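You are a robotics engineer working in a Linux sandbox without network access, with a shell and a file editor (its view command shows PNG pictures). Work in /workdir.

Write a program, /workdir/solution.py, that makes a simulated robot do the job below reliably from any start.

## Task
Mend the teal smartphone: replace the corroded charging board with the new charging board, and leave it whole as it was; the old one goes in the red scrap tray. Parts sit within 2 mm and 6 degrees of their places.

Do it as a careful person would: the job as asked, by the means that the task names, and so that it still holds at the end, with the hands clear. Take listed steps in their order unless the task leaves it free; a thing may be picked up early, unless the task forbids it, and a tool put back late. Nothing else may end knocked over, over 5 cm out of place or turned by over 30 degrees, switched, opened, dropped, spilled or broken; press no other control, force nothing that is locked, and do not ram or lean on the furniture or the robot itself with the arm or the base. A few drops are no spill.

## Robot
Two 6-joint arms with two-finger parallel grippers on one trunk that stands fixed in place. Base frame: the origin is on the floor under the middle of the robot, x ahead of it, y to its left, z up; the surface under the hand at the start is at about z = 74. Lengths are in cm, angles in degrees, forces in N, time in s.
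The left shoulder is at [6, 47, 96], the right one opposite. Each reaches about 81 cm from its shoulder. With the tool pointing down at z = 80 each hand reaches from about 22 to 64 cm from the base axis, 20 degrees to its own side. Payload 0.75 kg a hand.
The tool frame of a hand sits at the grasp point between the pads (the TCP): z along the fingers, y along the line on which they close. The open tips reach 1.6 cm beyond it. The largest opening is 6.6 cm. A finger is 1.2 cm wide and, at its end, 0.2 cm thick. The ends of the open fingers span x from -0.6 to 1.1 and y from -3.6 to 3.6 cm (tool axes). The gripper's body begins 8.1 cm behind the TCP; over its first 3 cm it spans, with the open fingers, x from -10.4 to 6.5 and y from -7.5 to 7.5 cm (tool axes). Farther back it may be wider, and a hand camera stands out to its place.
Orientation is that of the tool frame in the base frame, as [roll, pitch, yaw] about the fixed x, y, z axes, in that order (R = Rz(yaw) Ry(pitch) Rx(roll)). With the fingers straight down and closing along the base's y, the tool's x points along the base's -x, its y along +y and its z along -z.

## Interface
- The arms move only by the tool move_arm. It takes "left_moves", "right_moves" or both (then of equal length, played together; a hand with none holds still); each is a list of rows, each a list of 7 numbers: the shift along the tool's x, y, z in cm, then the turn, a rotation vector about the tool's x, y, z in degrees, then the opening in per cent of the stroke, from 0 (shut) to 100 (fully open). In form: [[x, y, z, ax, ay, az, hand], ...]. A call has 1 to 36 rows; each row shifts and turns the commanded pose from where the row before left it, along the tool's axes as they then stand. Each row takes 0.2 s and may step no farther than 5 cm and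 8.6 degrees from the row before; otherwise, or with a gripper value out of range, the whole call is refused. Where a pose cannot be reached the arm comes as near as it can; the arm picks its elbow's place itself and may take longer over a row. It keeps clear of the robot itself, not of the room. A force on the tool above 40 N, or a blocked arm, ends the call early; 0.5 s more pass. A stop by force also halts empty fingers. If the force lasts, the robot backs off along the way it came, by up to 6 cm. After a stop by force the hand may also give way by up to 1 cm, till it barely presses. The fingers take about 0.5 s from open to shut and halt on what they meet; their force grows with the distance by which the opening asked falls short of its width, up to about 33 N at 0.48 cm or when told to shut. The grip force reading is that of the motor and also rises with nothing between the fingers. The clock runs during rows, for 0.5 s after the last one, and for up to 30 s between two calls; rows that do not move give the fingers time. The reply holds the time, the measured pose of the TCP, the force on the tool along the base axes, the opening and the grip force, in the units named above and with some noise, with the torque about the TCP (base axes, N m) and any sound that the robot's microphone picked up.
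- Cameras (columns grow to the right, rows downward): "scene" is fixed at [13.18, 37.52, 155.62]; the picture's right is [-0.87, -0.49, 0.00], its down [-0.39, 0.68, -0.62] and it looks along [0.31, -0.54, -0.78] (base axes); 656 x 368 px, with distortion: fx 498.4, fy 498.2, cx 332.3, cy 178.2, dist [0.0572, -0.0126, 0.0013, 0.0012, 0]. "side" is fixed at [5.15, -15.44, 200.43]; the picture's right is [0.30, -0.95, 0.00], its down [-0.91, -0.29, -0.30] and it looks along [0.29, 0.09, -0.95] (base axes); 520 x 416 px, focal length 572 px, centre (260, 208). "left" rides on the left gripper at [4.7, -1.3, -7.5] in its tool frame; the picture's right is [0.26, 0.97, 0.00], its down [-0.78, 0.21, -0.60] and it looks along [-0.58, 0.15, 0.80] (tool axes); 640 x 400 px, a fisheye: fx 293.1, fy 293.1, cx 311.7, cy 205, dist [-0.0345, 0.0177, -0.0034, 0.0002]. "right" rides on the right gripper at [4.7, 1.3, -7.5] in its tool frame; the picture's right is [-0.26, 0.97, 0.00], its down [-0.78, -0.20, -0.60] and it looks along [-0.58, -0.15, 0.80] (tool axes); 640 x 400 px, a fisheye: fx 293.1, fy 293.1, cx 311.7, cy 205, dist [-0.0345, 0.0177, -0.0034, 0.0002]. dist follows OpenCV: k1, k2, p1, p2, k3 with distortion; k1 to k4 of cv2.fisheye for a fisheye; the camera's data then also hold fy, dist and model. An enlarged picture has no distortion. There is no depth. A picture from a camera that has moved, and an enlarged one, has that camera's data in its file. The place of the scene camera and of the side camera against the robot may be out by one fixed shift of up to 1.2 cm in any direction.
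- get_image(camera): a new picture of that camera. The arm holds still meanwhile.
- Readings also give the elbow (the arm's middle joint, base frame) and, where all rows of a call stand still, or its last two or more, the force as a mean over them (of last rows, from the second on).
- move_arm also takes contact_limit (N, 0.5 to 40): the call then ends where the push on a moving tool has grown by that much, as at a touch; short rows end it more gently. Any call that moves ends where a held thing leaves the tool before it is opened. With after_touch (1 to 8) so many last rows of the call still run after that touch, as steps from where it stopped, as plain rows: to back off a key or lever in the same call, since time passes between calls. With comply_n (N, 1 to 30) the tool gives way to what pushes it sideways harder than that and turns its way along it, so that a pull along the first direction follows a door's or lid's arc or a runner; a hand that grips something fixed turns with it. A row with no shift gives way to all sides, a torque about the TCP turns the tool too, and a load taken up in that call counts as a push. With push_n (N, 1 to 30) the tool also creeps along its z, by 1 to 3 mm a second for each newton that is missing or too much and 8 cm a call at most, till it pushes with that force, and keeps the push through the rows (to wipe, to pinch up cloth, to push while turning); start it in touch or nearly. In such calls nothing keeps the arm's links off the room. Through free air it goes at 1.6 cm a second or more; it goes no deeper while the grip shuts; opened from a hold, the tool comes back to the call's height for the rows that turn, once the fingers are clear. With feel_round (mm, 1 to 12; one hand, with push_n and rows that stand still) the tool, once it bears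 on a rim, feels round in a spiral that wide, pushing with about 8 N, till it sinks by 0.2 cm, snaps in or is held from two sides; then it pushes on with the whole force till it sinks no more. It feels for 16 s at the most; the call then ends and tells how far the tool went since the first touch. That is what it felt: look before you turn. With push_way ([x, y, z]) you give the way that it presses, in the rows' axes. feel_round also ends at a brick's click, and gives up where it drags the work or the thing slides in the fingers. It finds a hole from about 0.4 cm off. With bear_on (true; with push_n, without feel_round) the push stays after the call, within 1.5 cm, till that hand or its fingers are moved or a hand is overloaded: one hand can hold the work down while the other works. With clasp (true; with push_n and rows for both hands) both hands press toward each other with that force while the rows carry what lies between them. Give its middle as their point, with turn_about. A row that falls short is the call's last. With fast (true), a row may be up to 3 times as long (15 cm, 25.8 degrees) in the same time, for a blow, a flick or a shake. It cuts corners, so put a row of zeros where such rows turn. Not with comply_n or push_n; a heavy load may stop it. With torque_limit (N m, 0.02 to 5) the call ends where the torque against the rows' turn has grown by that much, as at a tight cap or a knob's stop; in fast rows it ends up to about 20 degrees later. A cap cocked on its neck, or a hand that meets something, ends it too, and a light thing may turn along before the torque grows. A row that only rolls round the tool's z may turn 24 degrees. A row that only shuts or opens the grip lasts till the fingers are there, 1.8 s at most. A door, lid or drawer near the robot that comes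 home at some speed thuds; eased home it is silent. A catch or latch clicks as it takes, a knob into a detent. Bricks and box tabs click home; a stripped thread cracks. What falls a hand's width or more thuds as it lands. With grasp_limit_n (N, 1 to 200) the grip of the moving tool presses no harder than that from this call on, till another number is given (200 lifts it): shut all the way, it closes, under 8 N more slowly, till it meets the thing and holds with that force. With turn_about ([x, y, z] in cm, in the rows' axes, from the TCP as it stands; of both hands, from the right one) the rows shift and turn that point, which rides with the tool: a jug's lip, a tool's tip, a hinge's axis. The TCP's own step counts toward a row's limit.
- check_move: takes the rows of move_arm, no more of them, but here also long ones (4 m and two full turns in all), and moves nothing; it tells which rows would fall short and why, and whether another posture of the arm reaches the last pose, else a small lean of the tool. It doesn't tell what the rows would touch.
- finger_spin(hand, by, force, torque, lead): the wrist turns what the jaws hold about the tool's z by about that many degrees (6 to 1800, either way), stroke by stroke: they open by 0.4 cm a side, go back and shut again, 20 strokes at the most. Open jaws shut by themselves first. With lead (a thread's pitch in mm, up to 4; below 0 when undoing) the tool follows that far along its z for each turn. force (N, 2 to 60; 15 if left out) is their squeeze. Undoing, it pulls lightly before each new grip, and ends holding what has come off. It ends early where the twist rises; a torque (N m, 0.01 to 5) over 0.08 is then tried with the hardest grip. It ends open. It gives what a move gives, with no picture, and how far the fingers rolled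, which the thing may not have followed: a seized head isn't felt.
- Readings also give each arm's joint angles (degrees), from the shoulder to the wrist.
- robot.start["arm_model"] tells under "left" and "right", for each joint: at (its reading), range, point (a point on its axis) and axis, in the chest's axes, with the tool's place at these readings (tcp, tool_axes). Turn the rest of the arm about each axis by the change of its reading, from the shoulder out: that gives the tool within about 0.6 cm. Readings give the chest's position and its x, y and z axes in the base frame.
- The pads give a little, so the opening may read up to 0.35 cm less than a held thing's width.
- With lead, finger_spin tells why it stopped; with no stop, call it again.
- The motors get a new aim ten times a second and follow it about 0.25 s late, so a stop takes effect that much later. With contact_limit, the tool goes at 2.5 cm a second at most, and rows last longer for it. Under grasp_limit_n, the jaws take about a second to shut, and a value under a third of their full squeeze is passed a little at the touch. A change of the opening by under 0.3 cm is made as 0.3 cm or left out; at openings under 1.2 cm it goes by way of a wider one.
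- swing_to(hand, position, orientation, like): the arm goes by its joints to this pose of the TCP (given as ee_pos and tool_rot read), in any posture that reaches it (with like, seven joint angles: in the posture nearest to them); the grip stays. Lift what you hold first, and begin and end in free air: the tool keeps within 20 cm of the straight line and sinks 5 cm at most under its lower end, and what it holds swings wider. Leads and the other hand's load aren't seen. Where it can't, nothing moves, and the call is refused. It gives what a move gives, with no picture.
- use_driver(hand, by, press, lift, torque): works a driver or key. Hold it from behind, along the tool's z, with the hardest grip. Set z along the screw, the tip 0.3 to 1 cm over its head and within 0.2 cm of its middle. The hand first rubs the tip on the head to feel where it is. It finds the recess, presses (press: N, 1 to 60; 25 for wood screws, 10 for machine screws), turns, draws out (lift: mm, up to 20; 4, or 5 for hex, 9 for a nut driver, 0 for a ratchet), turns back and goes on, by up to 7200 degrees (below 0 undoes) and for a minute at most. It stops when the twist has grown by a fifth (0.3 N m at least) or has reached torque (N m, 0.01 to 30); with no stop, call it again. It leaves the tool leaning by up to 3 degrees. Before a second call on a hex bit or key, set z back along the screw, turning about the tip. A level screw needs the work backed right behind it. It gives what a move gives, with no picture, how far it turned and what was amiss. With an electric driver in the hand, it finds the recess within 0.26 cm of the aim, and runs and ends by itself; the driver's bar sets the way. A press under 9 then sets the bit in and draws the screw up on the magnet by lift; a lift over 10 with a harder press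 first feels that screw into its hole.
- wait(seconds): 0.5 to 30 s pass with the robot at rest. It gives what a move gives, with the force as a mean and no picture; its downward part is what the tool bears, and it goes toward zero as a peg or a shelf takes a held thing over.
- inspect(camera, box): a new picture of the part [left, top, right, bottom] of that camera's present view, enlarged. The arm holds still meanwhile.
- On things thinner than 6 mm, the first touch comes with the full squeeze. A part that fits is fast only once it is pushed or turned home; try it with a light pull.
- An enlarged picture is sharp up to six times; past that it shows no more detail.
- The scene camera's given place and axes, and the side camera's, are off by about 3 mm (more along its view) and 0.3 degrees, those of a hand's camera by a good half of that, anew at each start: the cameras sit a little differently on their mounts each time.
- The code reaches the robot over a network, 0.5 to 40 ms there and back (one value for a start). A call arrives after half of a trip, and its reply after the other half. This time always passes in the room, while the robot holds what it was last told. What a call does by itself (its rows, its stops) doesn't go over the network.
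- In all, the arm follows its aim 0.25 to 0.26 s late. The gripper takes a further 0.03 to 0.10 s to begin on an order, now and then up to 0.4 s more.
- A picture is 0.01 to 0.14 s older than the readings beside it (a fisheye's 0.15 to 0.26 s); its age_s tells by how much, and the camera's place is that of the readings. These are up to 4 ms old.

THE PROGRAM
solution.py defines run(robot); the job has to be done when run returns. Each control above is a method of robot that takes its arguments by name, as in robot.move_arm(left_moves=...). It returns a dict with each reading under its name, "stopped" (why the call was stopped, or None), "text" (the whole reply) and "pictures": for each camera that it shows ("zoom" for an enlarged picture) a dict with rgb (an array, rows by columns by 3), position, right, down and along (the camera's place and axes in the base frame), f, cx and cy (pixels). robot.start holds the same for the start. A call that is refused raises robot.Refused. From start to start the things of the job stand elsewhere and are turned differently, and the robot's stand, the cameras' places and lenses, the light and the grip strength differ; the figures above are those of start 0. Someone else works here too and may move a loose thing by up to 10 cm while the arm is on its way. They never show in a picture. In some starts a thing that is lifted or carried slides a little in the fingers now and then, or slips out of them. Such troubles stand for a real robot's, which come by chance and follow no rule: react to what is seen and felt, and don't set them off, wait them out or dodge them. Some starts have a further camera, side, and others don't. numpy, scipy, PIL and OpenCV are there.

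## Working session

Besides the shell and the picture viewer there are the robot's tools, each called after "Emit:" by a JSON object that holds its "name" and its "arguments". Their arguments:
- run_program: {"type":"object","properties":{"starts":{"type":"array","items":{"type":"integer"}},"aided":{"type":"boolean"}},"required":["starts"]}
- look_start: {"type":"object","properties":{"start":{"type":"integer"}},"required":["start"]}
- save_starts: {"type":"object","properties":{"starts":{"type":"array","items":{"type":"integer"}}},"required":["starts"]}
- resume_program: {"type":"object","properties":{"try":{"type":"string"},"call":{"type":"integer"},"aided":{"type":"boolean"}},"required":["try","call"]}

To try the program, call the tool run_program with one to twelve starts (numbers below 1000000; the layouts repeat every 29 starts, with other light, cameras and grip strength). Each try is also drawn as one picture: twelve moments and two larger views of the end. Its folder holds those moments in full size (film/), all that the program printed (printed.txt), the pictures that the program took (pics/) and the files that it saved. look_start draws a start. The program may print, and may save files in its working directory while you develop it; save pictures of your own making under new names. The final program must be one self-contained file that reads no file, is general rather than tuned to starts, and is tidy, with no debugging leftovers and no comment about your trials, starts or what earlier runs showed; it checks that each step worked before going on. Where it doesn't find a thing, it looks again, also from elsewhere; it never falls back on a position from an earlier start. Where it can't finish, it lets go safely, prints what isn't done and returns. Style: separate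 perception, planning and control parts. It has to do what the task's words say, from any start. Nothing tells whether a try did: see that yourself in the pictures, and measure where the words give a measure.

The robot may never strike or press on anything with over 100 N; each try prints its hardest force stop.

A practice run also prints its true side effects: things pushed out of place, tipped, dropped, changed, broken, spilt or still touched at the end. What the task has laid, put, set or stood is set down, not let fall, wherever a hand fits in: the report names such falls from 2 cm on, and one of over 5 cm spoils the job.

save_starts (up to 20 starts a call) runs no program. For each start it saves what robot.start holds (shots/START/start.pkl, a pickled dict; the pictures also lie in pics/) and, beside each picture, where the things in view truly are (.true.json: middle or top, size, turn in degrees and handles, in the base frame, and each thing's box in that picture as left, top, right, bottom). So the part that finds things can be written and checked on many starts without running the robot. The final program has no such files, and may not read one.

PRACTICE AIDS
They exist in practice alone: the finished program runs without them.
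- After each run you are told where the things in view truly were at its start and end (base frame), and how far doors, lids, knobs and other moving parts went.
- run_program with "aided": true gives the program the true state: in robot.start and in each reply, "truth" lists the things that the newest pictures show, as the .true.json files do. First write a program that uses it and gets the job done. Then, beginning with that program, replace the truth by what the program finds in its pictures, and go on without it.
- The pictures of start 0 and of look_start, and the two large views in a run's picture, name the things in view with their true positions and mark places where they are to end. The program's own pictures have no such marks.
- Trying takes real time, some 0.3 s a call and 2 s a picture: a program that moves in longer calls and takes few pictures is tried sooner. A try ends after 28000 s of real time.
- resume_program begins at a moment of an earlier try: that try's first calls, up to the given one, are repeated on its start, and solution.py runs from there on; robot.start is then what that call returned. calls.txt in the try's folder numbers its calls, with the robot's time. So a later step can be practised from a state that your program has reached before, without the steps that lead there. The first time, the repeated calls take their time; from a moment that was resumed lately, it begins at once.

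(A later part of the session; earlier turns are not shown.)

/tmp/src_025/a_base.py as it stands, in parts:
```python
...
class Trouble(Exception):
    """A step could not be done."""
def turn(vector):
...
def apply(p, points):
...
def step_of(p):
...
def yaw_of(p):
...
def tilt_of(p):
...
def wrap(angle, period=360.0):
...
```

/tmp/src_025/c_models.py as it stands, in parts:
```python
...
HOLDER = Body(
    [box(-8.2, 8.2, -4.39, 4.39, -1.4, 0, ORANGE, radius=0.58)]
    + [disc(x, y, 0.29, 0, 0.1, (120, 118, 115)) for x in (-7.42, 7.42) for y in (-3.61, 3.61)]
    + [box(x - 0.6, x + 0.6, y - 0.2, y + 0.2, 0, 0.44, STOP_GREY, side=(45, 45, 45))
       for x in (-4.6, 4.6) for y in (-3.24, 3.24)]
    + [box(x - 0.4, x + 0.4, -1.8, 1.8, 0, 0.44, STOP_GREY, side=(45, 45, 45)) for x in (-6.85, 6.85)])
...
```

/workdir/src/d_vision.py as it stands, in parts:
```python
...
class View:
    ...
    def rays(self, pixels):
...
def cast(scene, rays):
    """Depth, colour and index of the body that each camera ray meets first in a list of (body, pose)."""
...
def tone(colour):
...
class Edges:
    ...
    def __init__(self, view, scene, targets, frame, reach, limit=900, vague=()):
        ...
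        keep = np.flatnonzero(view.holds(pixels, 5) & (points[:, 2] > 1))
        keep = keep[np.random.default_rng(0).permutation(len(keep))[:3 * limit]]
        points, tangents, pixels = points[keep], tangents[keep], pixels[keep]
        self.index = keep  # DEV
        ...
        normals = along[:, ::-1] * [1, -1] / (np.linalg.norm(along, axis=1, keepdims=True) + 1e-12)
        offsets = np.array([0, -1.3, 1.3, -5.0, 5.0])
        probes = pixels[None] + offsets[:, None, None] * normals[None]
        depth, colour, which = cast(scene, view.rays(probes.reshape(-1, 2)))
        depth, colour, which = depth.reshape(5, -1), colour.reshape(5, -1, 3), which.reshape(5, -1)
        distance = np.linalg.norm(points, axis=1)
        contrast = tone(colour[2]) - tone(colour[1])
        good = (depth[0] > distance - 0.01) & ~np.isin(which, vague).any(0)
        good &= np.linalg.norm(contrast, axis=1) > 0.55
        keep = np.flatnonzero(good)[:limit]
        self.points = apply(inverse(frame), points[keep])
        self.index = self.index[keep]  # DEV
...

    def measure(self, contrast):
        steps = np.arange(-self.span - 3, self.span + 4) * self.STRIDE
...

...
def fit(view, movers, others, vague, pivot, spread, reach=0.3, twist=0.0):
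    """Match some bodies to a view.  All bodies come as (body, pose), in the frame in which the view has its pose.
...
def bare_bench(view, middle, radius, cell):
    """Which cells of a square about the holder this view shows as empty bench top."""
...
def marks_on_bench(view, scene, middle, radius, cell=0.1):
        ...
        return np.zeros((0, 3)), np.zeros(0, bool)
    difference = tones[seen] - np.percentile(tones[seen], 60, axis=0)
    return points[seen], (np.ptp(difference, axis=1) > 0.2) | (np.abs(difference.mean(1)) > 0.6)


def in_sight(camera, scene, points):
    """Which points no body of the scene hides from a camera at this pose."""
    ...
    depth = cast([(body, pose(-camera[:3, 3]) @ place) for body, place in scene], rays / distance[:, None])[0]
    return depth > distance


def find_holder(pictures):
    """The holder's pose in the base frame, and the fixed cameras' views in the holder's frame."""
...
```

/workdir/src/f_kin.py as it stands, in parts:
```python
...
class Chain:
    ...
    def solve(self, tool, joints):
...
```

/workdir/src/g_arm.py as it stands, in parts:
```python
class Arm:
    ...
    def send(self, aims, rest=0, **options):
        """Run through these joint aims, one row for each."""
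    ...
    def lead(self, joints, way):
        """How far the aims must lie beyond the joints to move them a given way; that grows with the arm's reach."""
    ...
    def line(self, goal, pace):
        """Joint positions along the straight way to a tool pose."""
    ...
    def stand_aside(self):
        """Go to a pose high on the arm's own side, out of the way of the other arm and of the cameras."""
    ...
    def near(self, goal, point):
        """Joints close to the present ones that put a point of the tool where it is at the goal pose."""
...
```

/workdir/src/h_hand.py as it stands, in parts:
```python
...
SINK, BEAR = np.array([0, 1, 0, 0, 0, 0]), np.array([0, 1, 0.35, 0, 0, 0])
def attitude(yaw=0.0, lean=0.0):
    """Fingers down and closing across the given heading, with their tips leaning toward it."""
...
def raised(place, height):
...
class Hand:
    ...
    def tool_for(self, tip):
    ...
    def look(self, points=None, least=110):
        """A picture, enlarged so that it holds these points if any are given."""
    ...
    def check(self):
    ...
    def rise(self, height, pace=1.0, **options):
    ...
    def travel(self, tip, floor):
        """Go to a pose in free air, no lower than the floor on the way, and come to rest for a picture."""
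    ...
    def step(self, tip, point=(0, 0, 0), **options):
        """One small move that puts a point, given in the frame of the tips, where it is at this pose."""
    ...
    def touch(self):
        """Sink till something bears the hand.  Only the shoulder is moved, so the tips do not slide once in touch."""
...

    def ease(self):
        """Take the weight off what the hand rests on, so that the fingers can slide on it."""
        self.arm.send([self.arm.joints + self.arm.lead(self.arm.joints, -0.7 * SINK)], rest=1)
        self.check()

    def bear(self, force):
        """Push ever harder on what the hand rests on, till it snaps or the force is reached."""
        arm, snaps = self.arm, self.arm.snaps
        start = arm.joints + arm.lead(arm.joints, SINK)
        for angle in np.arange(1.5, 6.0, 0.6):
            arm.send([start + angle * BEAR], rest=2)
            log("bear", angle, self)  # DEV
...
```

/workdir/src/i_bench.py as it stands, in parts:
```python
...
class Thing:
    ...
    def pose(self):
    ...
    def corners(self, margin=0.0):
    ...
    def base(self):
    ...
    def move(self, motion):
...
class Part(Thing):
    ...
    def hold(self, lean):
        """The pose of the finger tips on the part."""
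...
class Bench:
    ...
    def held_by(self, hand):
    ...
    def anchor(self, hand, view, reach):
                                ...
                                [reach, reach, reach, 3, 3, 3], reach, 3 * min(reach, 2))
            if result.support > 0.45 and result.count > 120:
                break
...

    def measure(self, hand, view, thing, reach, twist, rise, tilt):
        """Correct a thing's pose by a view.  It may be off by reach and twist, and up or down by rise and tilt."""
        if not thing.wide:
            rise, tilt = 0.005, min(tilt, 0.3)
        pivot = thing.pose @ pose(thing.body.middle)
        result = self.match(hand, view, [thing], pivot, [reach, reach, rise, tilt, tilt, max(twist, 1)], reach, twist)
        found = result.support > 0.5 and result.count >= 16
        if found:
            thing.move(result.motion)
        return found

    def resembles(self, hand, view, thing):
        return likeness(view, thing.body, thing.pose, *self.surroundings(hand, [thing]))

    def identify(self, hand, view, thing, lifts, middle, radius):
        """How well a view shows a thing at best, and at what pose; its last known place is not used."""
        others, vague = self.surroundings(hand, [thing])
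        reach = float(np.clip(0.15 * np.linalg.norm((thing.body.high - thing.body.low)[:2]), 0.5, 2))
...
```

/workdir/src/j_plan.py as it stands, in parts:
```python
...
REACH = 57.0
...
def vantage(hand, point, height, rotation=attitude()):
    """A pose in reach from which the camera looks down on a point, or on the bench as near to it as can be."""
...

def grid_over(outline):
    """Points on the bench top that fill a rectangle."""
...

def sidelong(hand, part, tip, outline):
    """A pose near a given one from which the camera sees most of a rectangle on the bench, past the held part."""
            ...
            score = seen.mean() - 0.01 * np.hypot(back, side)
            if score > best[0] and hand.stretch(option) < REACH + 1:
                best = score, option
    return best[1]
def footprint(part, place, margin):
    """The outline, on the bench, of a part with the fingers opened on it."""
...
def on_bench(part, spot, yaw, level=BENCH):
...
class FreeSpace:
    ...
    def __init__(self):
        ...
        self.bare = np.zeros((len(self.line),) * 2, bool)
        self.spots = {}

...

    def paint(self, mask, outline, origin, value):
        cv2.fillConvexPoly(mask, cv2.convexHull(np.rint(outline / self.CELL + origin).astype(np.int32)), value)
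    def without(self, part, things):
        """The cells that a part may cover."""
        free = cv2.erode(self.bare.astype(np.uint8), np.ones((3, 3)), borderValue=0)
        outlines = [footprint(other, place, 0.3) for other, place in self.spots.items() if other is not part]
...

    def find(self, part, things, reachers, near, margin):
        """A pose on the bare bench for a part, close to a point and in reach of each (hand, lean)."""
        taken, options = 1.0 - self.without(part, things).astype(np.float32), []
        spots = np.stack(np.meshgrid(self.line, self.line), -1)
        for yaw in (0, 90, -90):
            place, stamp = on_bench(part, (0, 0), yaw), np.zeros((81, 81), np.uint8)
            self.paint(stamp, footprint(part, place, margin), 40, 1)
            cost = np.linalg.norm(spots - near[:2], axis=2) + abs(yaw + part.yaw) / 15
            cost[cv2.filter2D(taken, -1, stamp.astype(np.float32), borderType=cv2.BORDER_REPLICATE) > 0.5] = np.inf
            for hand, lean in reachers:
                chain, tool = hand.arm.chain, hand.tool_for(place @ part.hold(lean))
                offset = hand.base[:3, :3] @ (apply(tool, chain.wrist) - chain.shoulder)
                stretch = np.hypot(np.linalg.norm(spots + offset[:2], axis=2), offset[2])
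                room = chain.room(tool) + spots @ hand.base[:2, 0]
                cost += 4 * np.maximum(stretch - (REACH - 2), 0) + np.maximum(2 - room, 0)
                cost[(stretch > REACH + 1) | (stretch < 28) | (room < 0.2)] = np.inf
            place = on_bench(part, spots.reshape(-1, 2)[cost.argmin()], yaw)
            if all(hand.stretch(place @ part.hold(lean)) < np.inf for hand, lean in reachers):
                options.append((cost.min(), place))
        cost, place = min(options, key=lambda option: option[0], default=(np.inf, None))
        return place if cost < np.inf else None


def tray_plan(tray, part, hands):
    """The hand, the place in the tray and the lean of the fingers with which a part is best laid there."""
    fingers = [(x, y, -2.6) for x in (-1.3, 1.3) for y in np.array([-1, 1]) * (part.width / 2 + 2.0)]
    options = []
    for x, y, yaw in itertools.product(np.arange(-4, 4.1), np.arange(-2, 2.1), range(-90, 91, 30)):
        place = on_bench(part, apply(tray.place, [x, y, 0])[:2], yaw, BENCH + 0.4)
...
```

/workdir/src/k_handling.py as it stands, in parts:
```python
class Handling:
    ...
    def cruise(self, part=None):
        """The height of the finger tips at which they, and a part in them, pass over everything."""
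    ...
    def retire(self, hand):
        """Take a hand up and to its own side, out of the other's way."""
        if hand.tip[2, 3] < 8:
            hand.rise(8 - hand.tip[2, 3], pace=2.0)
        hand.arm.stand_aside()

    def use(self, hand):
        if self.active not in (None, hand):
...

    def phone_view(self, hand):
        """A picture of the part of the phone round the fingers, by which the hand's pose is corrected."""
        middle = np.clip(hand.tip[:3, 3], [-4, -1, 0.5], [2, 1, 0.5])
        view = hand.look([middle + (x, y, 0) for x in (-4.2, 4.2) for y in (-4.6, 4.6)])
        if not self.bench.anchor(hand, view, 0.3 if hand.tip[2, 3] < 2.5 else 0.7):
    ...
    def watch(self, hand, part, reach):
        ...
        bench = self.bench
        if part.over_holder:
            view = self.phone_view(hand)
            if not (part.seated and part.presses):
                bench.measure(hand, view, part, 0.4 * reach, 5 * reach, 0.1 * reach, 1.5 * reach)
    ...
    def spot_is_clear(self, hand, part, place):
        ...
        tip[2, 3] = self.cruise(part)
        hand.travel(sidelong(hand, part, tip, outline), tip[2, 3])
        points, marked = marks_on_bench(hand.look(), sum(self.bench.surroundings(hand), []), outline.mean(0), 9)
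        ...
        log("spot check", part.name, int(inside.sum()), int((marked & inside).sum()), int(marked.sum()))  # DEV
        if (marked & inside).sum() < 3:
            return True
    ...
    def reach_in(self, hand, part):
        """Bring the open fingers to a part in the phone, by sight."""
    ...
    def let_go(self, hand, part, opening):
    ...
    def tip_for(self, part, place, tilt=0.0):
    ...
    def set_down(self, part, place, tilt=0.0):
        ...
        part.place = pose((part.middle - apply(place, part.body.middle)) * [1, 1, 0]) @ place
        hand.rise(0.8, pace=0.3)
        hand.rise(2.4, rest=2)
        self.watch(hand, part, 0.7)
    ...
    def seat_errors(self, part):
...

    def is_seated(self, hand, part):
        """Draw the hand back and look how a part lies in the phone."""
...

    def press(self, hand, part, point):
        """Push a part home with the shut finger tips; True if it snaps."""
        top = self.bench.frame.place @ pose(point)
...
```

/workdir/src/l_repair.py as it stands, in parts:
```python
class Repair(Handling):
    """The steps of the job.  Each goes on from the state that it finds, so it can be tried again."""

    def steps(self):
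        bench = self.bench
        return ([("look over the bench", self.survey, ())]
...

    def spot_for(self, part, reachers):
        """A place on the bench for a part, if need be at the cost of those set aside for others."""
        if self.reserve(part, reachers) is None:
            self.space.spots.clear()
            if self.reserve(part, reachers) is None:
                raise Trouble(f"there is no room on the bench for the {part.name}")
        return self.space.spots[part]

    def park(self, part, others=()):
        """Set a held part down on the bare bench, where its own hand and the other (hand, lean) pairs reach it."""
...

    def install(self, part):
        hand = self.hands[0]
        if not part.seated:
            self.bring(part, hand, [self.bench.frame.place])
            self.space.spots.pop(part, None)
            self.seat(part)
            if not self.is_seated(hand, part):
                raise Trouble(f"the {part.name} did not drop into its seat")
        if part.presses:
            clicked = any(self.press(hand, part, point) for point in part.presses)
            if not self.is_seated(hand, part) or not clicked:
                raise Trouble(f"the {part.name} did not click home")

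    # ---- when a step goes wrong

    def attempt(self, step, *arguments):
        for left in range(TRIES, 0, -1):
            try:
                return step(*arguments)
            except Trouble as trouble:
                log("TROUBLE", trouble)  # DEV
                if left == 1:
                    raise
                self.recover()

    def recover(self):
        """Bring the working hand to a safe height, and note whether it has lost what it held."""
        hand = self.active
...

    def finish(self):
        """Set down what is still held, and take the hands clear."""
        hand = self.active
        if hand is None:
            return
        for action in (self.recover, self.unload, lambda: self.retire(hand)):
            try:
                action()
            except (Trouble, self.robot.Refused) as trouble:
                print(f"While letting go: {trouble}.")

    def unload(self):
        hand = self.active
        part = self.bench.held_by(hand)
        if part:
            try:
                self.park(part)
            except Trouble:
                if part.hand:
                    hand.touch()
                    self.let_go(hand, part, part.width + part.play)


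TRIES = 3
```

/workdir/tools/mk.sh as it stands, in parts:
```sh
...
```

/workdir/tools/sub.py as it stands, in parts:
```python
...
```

View /workdir/view/a.png

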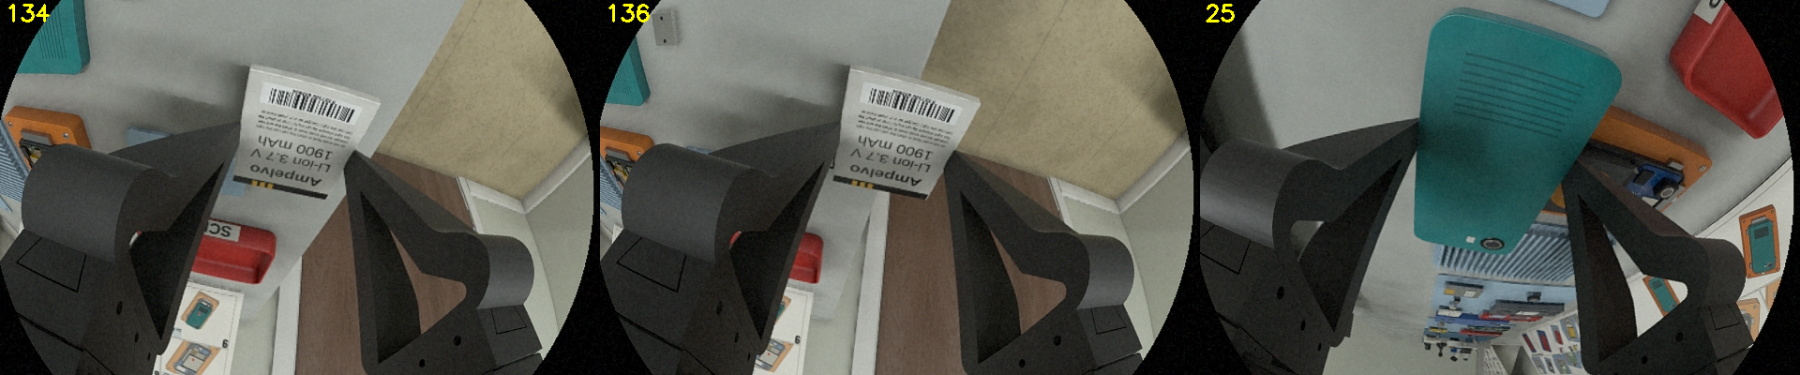

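```bash
cd /workdir && cp -r src /tmp/src_028 && cat > /tmp/e1.py <<'EOF'
exec(open('/workdir/tools/sub.py').read())
# --- vision
sub('d_vision.py','''        keep = keep[np.random.default_rng(0).permutation(len(keep))[:3 * limit]]
''','''        keep = keep[np.random.default_rng(0).permutation(len(keep))[:10 * limit]]
        keep = keep[in_sight(np.eye(4), scene, points[keep])][:2 * limit]
''')
sub('d_vision.py','''        offsets = np.array([0, -1.3, 1.3, -5.0, 5.0])
        probes = pixels[None] + offsets[:, None, None] * normals[None]
        depth, colour, which = cast(scene, view.rays(probes.reshape(-1, 2)))
        depth, colour, which = depth.reshape(5, -1), colour.reshape(5, -1, 3), which.reshape(5, -1)
        distance = np.linalg.norm(points, axis=1)
        contrast = tone(colour[2]) - tone(colour[1])
        good = (depth[0] > distance - 0.01) & ~np.isin(which, vague).any(0)
        good &= np.linalg.norm(contrast, axis=1) > 0.55
        keep = np.flatnonzero(good)[:limit]
''','''        probes = pixels[None] + np.array([-1.3, 1.3, -5.0, 5.0])[:, None, None] * normals[None]
        _, colour, which = cast(scene, view.rays(probes.reshape(-1, 2)))
        colour, which = colour.reshape(4, -1, 3), which.reshape(4, -1)
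        distance = np.linalg.norm(points, axis=1)
        contrast = tone(colour[1]) - tone(colour[0])
        keep = np.flatnonzero(~np.isin(which, vague).any(0) & (np.linalg.norm(contrast, axis=1) > 0.55))[:limit]
''')
sub('d_vision.py','return depth > distance\n','return depth > distance - 0.01\n')
sub('d_vision.py','''    difference = tones[seen] - np.percentile(tones[seen], 60, axis=0)
    return points[seen], (np.ptp(difference, axis=1) > 0.2) | (np.abs(difference.mean(1)) > 0.6)
''','''    difference = tones[seen] - np.percentile(tones[seen], 60, axis=0)
    steep = np.hypot(*np.gradient(cv2.GaussianBlur(tones.mean(2), (0, 0), 1.0), cell))[seen]
    return points[seen], (np.ptp(difference, axis=1) > 0.2) | (steep > 0.8)
''')
sub('d_vision.py','''def find_holder(''','''def meeting_point(sights):
    """The point nearest to some lines of sight, each given by a camera's position and a point seen from there."""
    ways = [(point - origin) / np.linalg.norm(point - origin) for origin, point in sights]
    across = [np.eye(3) - np.outer(way, way) for way in ways]
    return np.linalg.solve(sum(across), sum(matrix @ point for matrix, (_, point) in zip(across, sights)))


def find_holder(''')
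# --- bench
sub('i_bench.py','result.count > 120:','result.count > 70:')
between('i_bench.py','    def measure(self','    def resembles','''    def measure(self, hand, view, thing, reach, twist, rise, tilt):
        """Correct a thing's pose by a view.  It may be off by reach and twist, and up or down by rise and tilt."""
        pivot = thing.pose @ pose(thing.body.middle)

        def match(rise, tilt):
            return self.match(hand, view, [thing], pivot, [reach, reach, rise, tilt, tilt, max(twist, 1)], reach, twist)

        result = match(rise, tilt) if thing.wide else match(0.005, min(tilt, 0.3))
        if result.support < 0.7 and not thing.seated:
            looser = match(max(rise, 0.3), max(tilt, 2.0))
            result = looser if looser.support > result.support + 0.12 else result
        found = result.support > 0.5 and result.count >= 16
        if found:
            thing.move(result.motion)
        return result.support if found else 0.0

''')
# --- hand
between('h_hand.py','    def ease(self','    def bear','''    def ease(self):
        """Take the weight off what the hand rests on, so that the fingers can slide on it."""
        arm, level = self.arm, self.tip[2, 3]
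        for share in (0.4, 0.0):
            arm.send([arm.joints + arm.lead(arm.joints, -share * SINK)], rest=1)
            self.check()
            if self.tip[2, 3] < level + 0.1:
                return
            self.touch()

''')
# --- plan
sub('j_plan.py','def sidelong(hand, part, tip, outline):','def sidelong(hand, part, tip, outline, space):')
sub('j_plan.py','''            if score > best[0] and hand.stretch(option) < REACH + 1:
''','''            if score > best[0] and hand.stretch(option) < REACH + 1 and space.inset(option[:2, 3]) > min(5, space.inset(tip[:2, 3])):
''')
between('j_plan.py','        self.spots = {}','    def paint','''        self.blocked = np.zeros(self.bare.shape, np.uint8)
        self.spots, self.border = {}, np.zeros((1, 3))

    def add(self, view):
        self.bare |= bare_bench(view, np.zeros(2), self.RADIUS, self.CELL)
        self.border = ConvexHull(np.r_[self.line[np.argwhere(self.bare)[:, ::-1]], HOLDER.corners[:, :2]]).equations

    def inset(self, points):
        """How far points are, at least, from the edge of the bench."""
        return -(points @ self.border[:, :2].T + self.border[:, 2]).max(-1)

    def block(self, points):
        """Note that something lies on these points."""
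        for point in points:
            cv2.circle(self.blocked, np.rint(point[:2] / self.CELL + len(self.line) // 2).astype(int).tolist(), 4, 1, -1)

''')
sub('j_plan.py','free = cv2.erode(self.bare.astype(np.uint8), np.ones((3, 3)), borderValue=0)','free = cv2.erode(self.bare.astype(np.uint8) & ~self.blocked, np.ones((3, 3)), borderValue=0)')
between('j_plan.py','    def find(self','def tray_plan','''    def find(self, part, things, reachers, near, margin):
        """A pose on the bare bench for a part, close to a point and in reach of each (hand, lean)."""
        taken, options = 1.0 - self.without(part, things).astype(np.float32), []
        spots = np.stack(np.meshgrid(self.line, self.line), -1)
        remoteness = np.linalg.norm(spots - near[:2], axis=2) + 1.5 * np.maximum(6 - self.inset(spots), 0)
        for yaw in (0, 90, -90):
            place, stamp = on_bench(part, (0, 0), yaw), np.zeros((81, 81), np.uint8)
            self.paint(stamp, footprint(part, place, margin), 40, 1)
            cost = remoteness + abs(yaw + part.yaw) / 15
            cost[cv2.filter2D(taken, -1, stamp.astype(np.float32), borderType=cv2.BORDER_REPLICATE) > 0.5] = np.inf
            for hand, lean in reachers:
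                chain, tool = hand.arm.chain, hand.tool_for(place @ part.hold(lean))
                offset = hand.base[:3, :3] @ (apply(tool, chain.wrist) - chain.shoulder)
                stretch = np.hypot(np.linalg.norm(spots + offset[:2], axis=2), offset[2])
                room = chain.room(tool) + spots @ hand.base[:2, 0]
                cost += 4 * np.maximum(stretch - (REACH - 2), 0) + np.maximum(2 - room, 0)
                cost[(stretch > REACH + 1) | (stretch < 28) | (room < 0.2)] = np.inf
            while cost.min() < np.inf:
                spot = spots.reshape(-1, 2)[cost.argmin()]
                place = on_bench(part, spot, yaw)
                if all(hand.stretch(place @ part.hold(lean)) < np.inf for hand, lean in reachers):
                    options.append((cost.min(), place))
                    break
                cost[np.linalg.norm(spots - spot, axis=2) < 2] = np.inf
        return min(options, key=lambda option: option[0])[1] if options else None


''')
# --- handling
sub('k_handling.py','sidelong(hand, part, tip, outline)','sidelong(hand, part, tip, outline, self.space)')
sub('k_handling.py','if (marked & inside).sum() < 3:','if (marked & inside).sum() < 8:')
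between('k_handling.py','    def is_seated','    def press','''    def locate(self, hand, part):
        """Find from two sides just how a part lies on the phone or the holder; False if it is not to be seen there."""
        bench, guess, sights, views = self.bench, part.place, [], []
        hand.arm.opening = 100.0
        for yaw in side_views(hand, part.middle):
            hand.travel(vantage(hand, part.middle, 3.2, attitude(yaw)), 2.6)
            view = self.phone_view(hand, part.middle)
            if any(bench.measure(hand, view, part, reach, 12 * reach, 0.3 * reach, 6 * reach) for reach in (0.4, 1.2)):
                sights.append((view.pose[:3, 3], part.middle))
                views.append((view, bench.surroundings(hand, [part])))
            log("side", yaw, len(sights), part.middle - apply(guess, part.body.middle), yaw_of(part.place), tilt_of(part.place))  # DEV
            if len(sights) == 2:
                part.move(pose(meeting_point(sights) - part.middle))
                for view, surroundings in views:
                    pivot = part.place @ pose(part.body.middle)
                    result = fit(view, [(part.body, part.place)], *surroundings, pivot, [0.01, 0.01, 0.01, 6, 6, 3], 0.22)
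                    part.move(result.motion)
                    log("   tilt", result.support, step_of(part.place)[3:])  # DEV
                return True
        return False

    def is_seated(self, hand, part, slack):
        """Draw the hand back and look whether a part lies in its seat, within the slack."""
        hand.rise(max(0.0, 2.6 - hand.tip[2, 3]))
        part.place, part.seated = self.bench.frame.place.copy(), False
        part.lost = not self.locate(hand, part)
        errors = self.seat_errors(part)
        log("check", part.name, not part.lost, errors.mean(0), np.linalg.norm(errors[:, :2], axis=1).max(), errors[:, 2].max())  # DEV
        truth()  # DEV
        proud = 0.12 if part.presses else 0.0
        part.seated = not part.lost and np.linalg.norm(errors[:, :2], axis=1).max() < slack and errors[:, 2].mean() < proud + 0.8 * slack
        if part.seated:
            part.place = self.bench.frame.place.copy()
        return part.seated

''')
between('k_handling.py','    def phone_view','        view = hand.look([middle','''    def phone_view(self, hand, point=None):
        """A picture of the part of the phone round a point or the fingers, by which the hand's pose is corrected."""
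        middle = np.clip(hand.tip[:3, 3] if point is None else point, [-4, -1, 0.5], [2, 1, 0.5])
''')
sub('j_plan.py','def grid_over(','''def side_views(hand, point):
    """Headings, a quarter turn apart, from which to look at a point: the present one first, then the easiest."""
    present = 90 * round(wrap(yaw_of(hand.tip) + 180) / 90)

    def effort(yaw):
        tip = vantage(hand, point, 3.2, attitude(yaw))
        return hand.stretch(tip) + 10 * np.linalg.norm((tip[:3, 3] - point)[:2])

    across = [0] if present else sorted((-90, 90), key=effort)
    return [yaw for yaw in (present, *across, -present if present else 45) if effort(yaw) < np.inf]


def grid_over(''')
# --- repair
between('l_repair.py','    def spot_for','    def park','''    def spot_for(self, part, reachers):
        """A place on the bench for a part, if need be one set aside for another part or seen to be taken before."""
        for relent in (lambda: None, self.space.spots.clear, lambda: self.space.blocked.fill(0)):
            relent()
            if self.reserve(part, reachers) is not None:
                return self.space.spots[part]
        raise Trouble(f"there is no room on the bench for the {part.name}")

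''')
between('l_repair.py','    def install','    # ---- when','''    def install(self, part):
        hand = self.hands[0]
        self.bring(part, hand, [self.bench.frame.place])
        self.space.spots.pop(part, None)
        snaps = hand.arm.snaps
        self.seat(part)
        if not self.is_seated(hand, part, 0.11 + 0.02 * self.failures):
            raise Trouble(f"the {part.name} did not drop into its seat")
        for point in part.presses:
            if hand.arm.snaps == snaps:
                self.press(hand, part, point)
        if part.presses and hand.arm.snaps == snaps:
            self.is_seated(hand, part, 0.0)
            raise Trouble(f"the {part.name} did not snap home")

''')
between('l_repair.py','    def attempt','    def recover','''    def attempt(self, step, *arguments):
        for self.failures in range(TRIES):
            try:
                if self.failures:
                    self.recover()
                return step(*arguments)
            except Trouble as trouble:
                log("TROUBLE", trouble)  # DEV
                if self.failures == TRIES - 1:
                    raise

''')
between('l_repair.py','    def finish',None,'''    def finish(self):
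        """Set down what is still held, and take the hands clear."""
        if self.active is None:
            return
        for action in (self.recover, self.unload, lambda: self.retire(self.active)):
            try:
                action()
            except (Trouble, self.robot.Refused) as trouble:
                print(f"While letting go: {trouble}.")

    def unload(self):
        """Park a held part, or else lower it where it was taken from till it rests there."""
        hand = self.active
        part = self.bench.held_by(hand)
        if part is None:
            return
        try:
            self.park(part)
        except Trouble:
            self.recover()
            if part.hand:
                hand.travel(raised(self.tip_for(part, part.place), 0.8), self.cruise(part))
                hand.touch()
                self.let_go(hand, part, part.width + part.play)
''')
sub('l_repair.py','class Repair(Handling):','TRIES = 5\n\n\nclass Repair(Handling):')
sub('l_repair.py','''    def steps(self):
''','''    failures = 0

    def steps(self):
''')
sub('k_handling.py','''        hand.arm.stand_aside()
''','''        if self.bench.held_by(hand) is None:
            hand.arm.stand_aside()
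''')
sub('k_handling.py','''        """Take a hand up and to its own side, out of the other's way."""
        if hand.tip[2, 3] < 8:
            hand.rise(8 - hand.tip[2, 3], pace=2.0)
        if self.bench.held_by(hand) is None:
            hand.arm.stand_aside()
''','''        """Take an empty hand up and to its own side, out of the other's way."""
        if self.bench.held_by(hand) is None:
            hand.rise(max(0.0, 8 - hand.tip[2, 3]), pace=2.0)
            hand.arm.stand_aside()
''')
sub('k_handling.py','''        """Push a part home with the shut finger tips; True if it snaps."""''','''        """Push on a point of a part with the shut finger tips, till it snaps home."""''')
sub('k_handling.py','''        hand.rise(0.8, pace=0.3)
        return hand.arm.snaps > snaps''','''        hand.rise(0.8, pace=0.3)''')
sub('k_handling.py','''        if part.over_holder:
            self.reach_in(hand, part)
        else:''','''        if part.over_holder:
            self.reach_in(hand, part)
        else:''')
EOF
python3 /tmp/e1.py && cat /tmp/t3.py | head -30
```

```text
exec(open('/workdir/solution.py').read())
os.chdir('/tmp');open('out.txt','w')
class R: pass
import sys
for s in map(int,sys.argv[1:]) if sys.argv[1:] else range(29):
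    r=R();r.start=pickle.load(open(f'/workdir/shots/{s}/start.pkl','rb'));r.start['pictures'].pop('side')
    job=Repair(r);bench=job.bench
    holder,views=find_holder(r.start["pictures"])
    right,left=(Hand(a,holder) for a in job.arms)
    middle=pose(rotation=attitude())
    job.hands=[left,right] if left.stretch(middle)<right.stretch(middle)-2 else [right,left];h,o2=job.hands
    for v in views: job.space.add(v)
    sc=[]
    for thing,lifts in((bench.tray,[0.0]),(bench.new,[-0.6])):
        score,thing.place=max((bench.identify(None,view,thing,lifts,np.zeros(2),26) for view in views),key=lambda e:e[0],default=(0,None));sc.append(round(score,2))
    if sc[1]<0.5: bench.new.place=pose([-0.8,12.5,-0.6])
    if sc[0]<0.45: bench.tray.place=pose([4.7,14,0],yaw=90)
    bench.pad.place=bench.new.place.copy()
    job.hands.sort(key=lambda hand: hand.distance(np.zeros(3)) + 0.15 * hand.distance(bench.new.middle));h=job.hands[0]
    try: job.reserve_spots();e=''
    except Trouble as t: e=str(t)
    o=[f"{p.name[-5:]} {apply(pl,p.body.middle)[:2].round(0).astype(int)}{yaw_of(pl):.0f}" for p,pl in job.space.spots.items()]
    th,pl,tl=tray_plan(bench.tray,bench.old,job.hands)
    print(s,holder[:2,3].round(0),h.side[0],sc,'leans',[lean_for(h,p,[p.place])[0] for p in bench.stack],'new',np.round(lean_for(h,bench.new,[bench.new.place]),1),'tray',th.side[0],tl,round(th.stretch(pl@bench.old.hold(tl)),1),round(yaw_of(pl)),e,' '.join(o).replace('  ',' '))
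```

```bash
cd /workdir && cat > /tmp/e2.py <<'EOF'
exec(open('/workdir/tools/sub.py').read())
between('j_plan.py','def side_views','def grid_over','''def side_views(hand, point):
    """Poses from which to look at a point from different sides: the present side first, then the easiest."""
    def station(yaw):
        return vantage(hand, point - turn([0, 0, yaw]) @ [2.5, 0, 0], 3.2, attitude(yaw))

    def effort(yaw):
        return hand.stretch(station(yaw)) + 10 * np.linalg.norm((station(yaw)[:3, 3] - point)[:2])

    present = 90 * round(wrap(yaw_of(hand.tip) + 180) / 90)
    easiest = min((-90, 90), key=effort)
    yaws = (present, 0, -present) if present else (0, easiest, -easiest)
    return [station(yaw) for yaw in yaws if effort(yaw) < np.inf]


''')
sub('k_handling.py','''        for yaw in side_views(hand, part.middle):
            hand.travel(vantage(hand, part.middle, 3.2, attitude(yaw)), 2.6)
''','''        for tip in side_views(hand, part.middle):
            hand.travel(tip, 2.6)
''')
sub('k_handling.py','log("side", yaw, len','log("side", yaw_of(tip), len')
sub('l_repair.py','''            self.is_seated(hand, part, 0.0)
''','''            part.seated = False
''')
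EOF
python3 /tmp/e2.py && tools/mk.sh && echo '{}' > dev.json && timeout 550 python3 /tmp/t3.py 0 2 4 8 13 20 2>&1 | cut -c1-260
```

```text
0 [48. -5.] r [0.61, 0.57] leans [20, 10, 5, 0, 10, 10] new [20.   3.7] tray r 0 47.5 0  board [-16 10]0 cover [-19 -19]90 ttery [-21  9]0 coil [-18 -28]-90 cable [-10 -25]-90 guard [-11 -16]90 eaker [-22 -7]0
2 [44.  1.] l [0.27, 0.45] leans [20, 10, 0, 0, 10, 10] new [ 0.  -9.2] tray l 0 54.6 0  cover [-15  0]-90 ttery [-12 10]0 coil [-12 18]0 cable [-15 -9]0 guard [-17  9]90 eaker [-17 13]0
4 [43. -4.] r [0.52, 0.46] leans [5, 0, 0, 0, 0, 0] new [20.   1.4] tray r 0 55.7 0  board [-14 -2]-90 cover [-15 -10]90 ttery [-12 -20]0 coil [-11 -28]0 cable [ 14 -18]-90 guard [-19 -1]90 eaker [-17 -19]0
8 [ 49. -15.] r [0.77, 0.7] leans [0, 0, 0, 0, 0, 0] new [0.  0.1] tray r 30 56.0 30  cover [-17  0]0 ttery [-13 -8]0 coil [-12  8]0 cable [-20  6]0 guard [-18 -6]90 eaker [-16 10]0
13 [44.  1.] l [0.7, 0.62] leans [20, 10, 0, 5, 10, 10] new [ 0.  -8.9] tray l 0 45.0 -30  cover [-15 -7]-90 ttery [ 1 11]0 coil [ 7 11]0 cable [-7 20]0 guard [ 0 17]90 eaker [ 2 16]0
20 [ 54. -15.] r [0.58, 0.63] leans [10, 5, 0, 0, 5, 0] new [15.  -0.4] tray r 30 58.3 60  cover [-17  0]0 ttery [-13 -8]0 coil [-12  8]0 cable [-20  6]0 guard [-18 -6]90 eaker [-16 10]0
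```

```bash
cd /workdir && cat > src/z_run.py <<'EOF'


def run(robot):
    repair = Repair(robot)
    steps = repair.steps()
    try:
        while steps:
            _, step, arguments = steps[0]
            repair.attempt(step, *arguments)
            steps.pop(0)
    except (Trouble, robot.Refused) as trouble:
        print(f"Stopped: {trouble}.")
        print("Not done: " + "; ".join(name for name, _, _ in steps) + ".")
    else:
        print("The new charging board is in, the phone is closed, and the old board lies in the scrap tray.")
    repair.finish()
EOF
cat > tools/final.sh <<'EOF'
#!/bin/bash
cd /workdir; cat src/[a-z]_*.py | grep -v "# DEV" > ${1:-solution.py}
EOF
chmod +x tools/final.sh; tools/final.sh /tmp/final.py; python3 -m pyflakes /tmp/final.py 2>&1 | head; python3 -c "exec(open('/tmp/final.py').read())"; tools/mk.sh
```

```text
python3.13: No module named pyflakes
```

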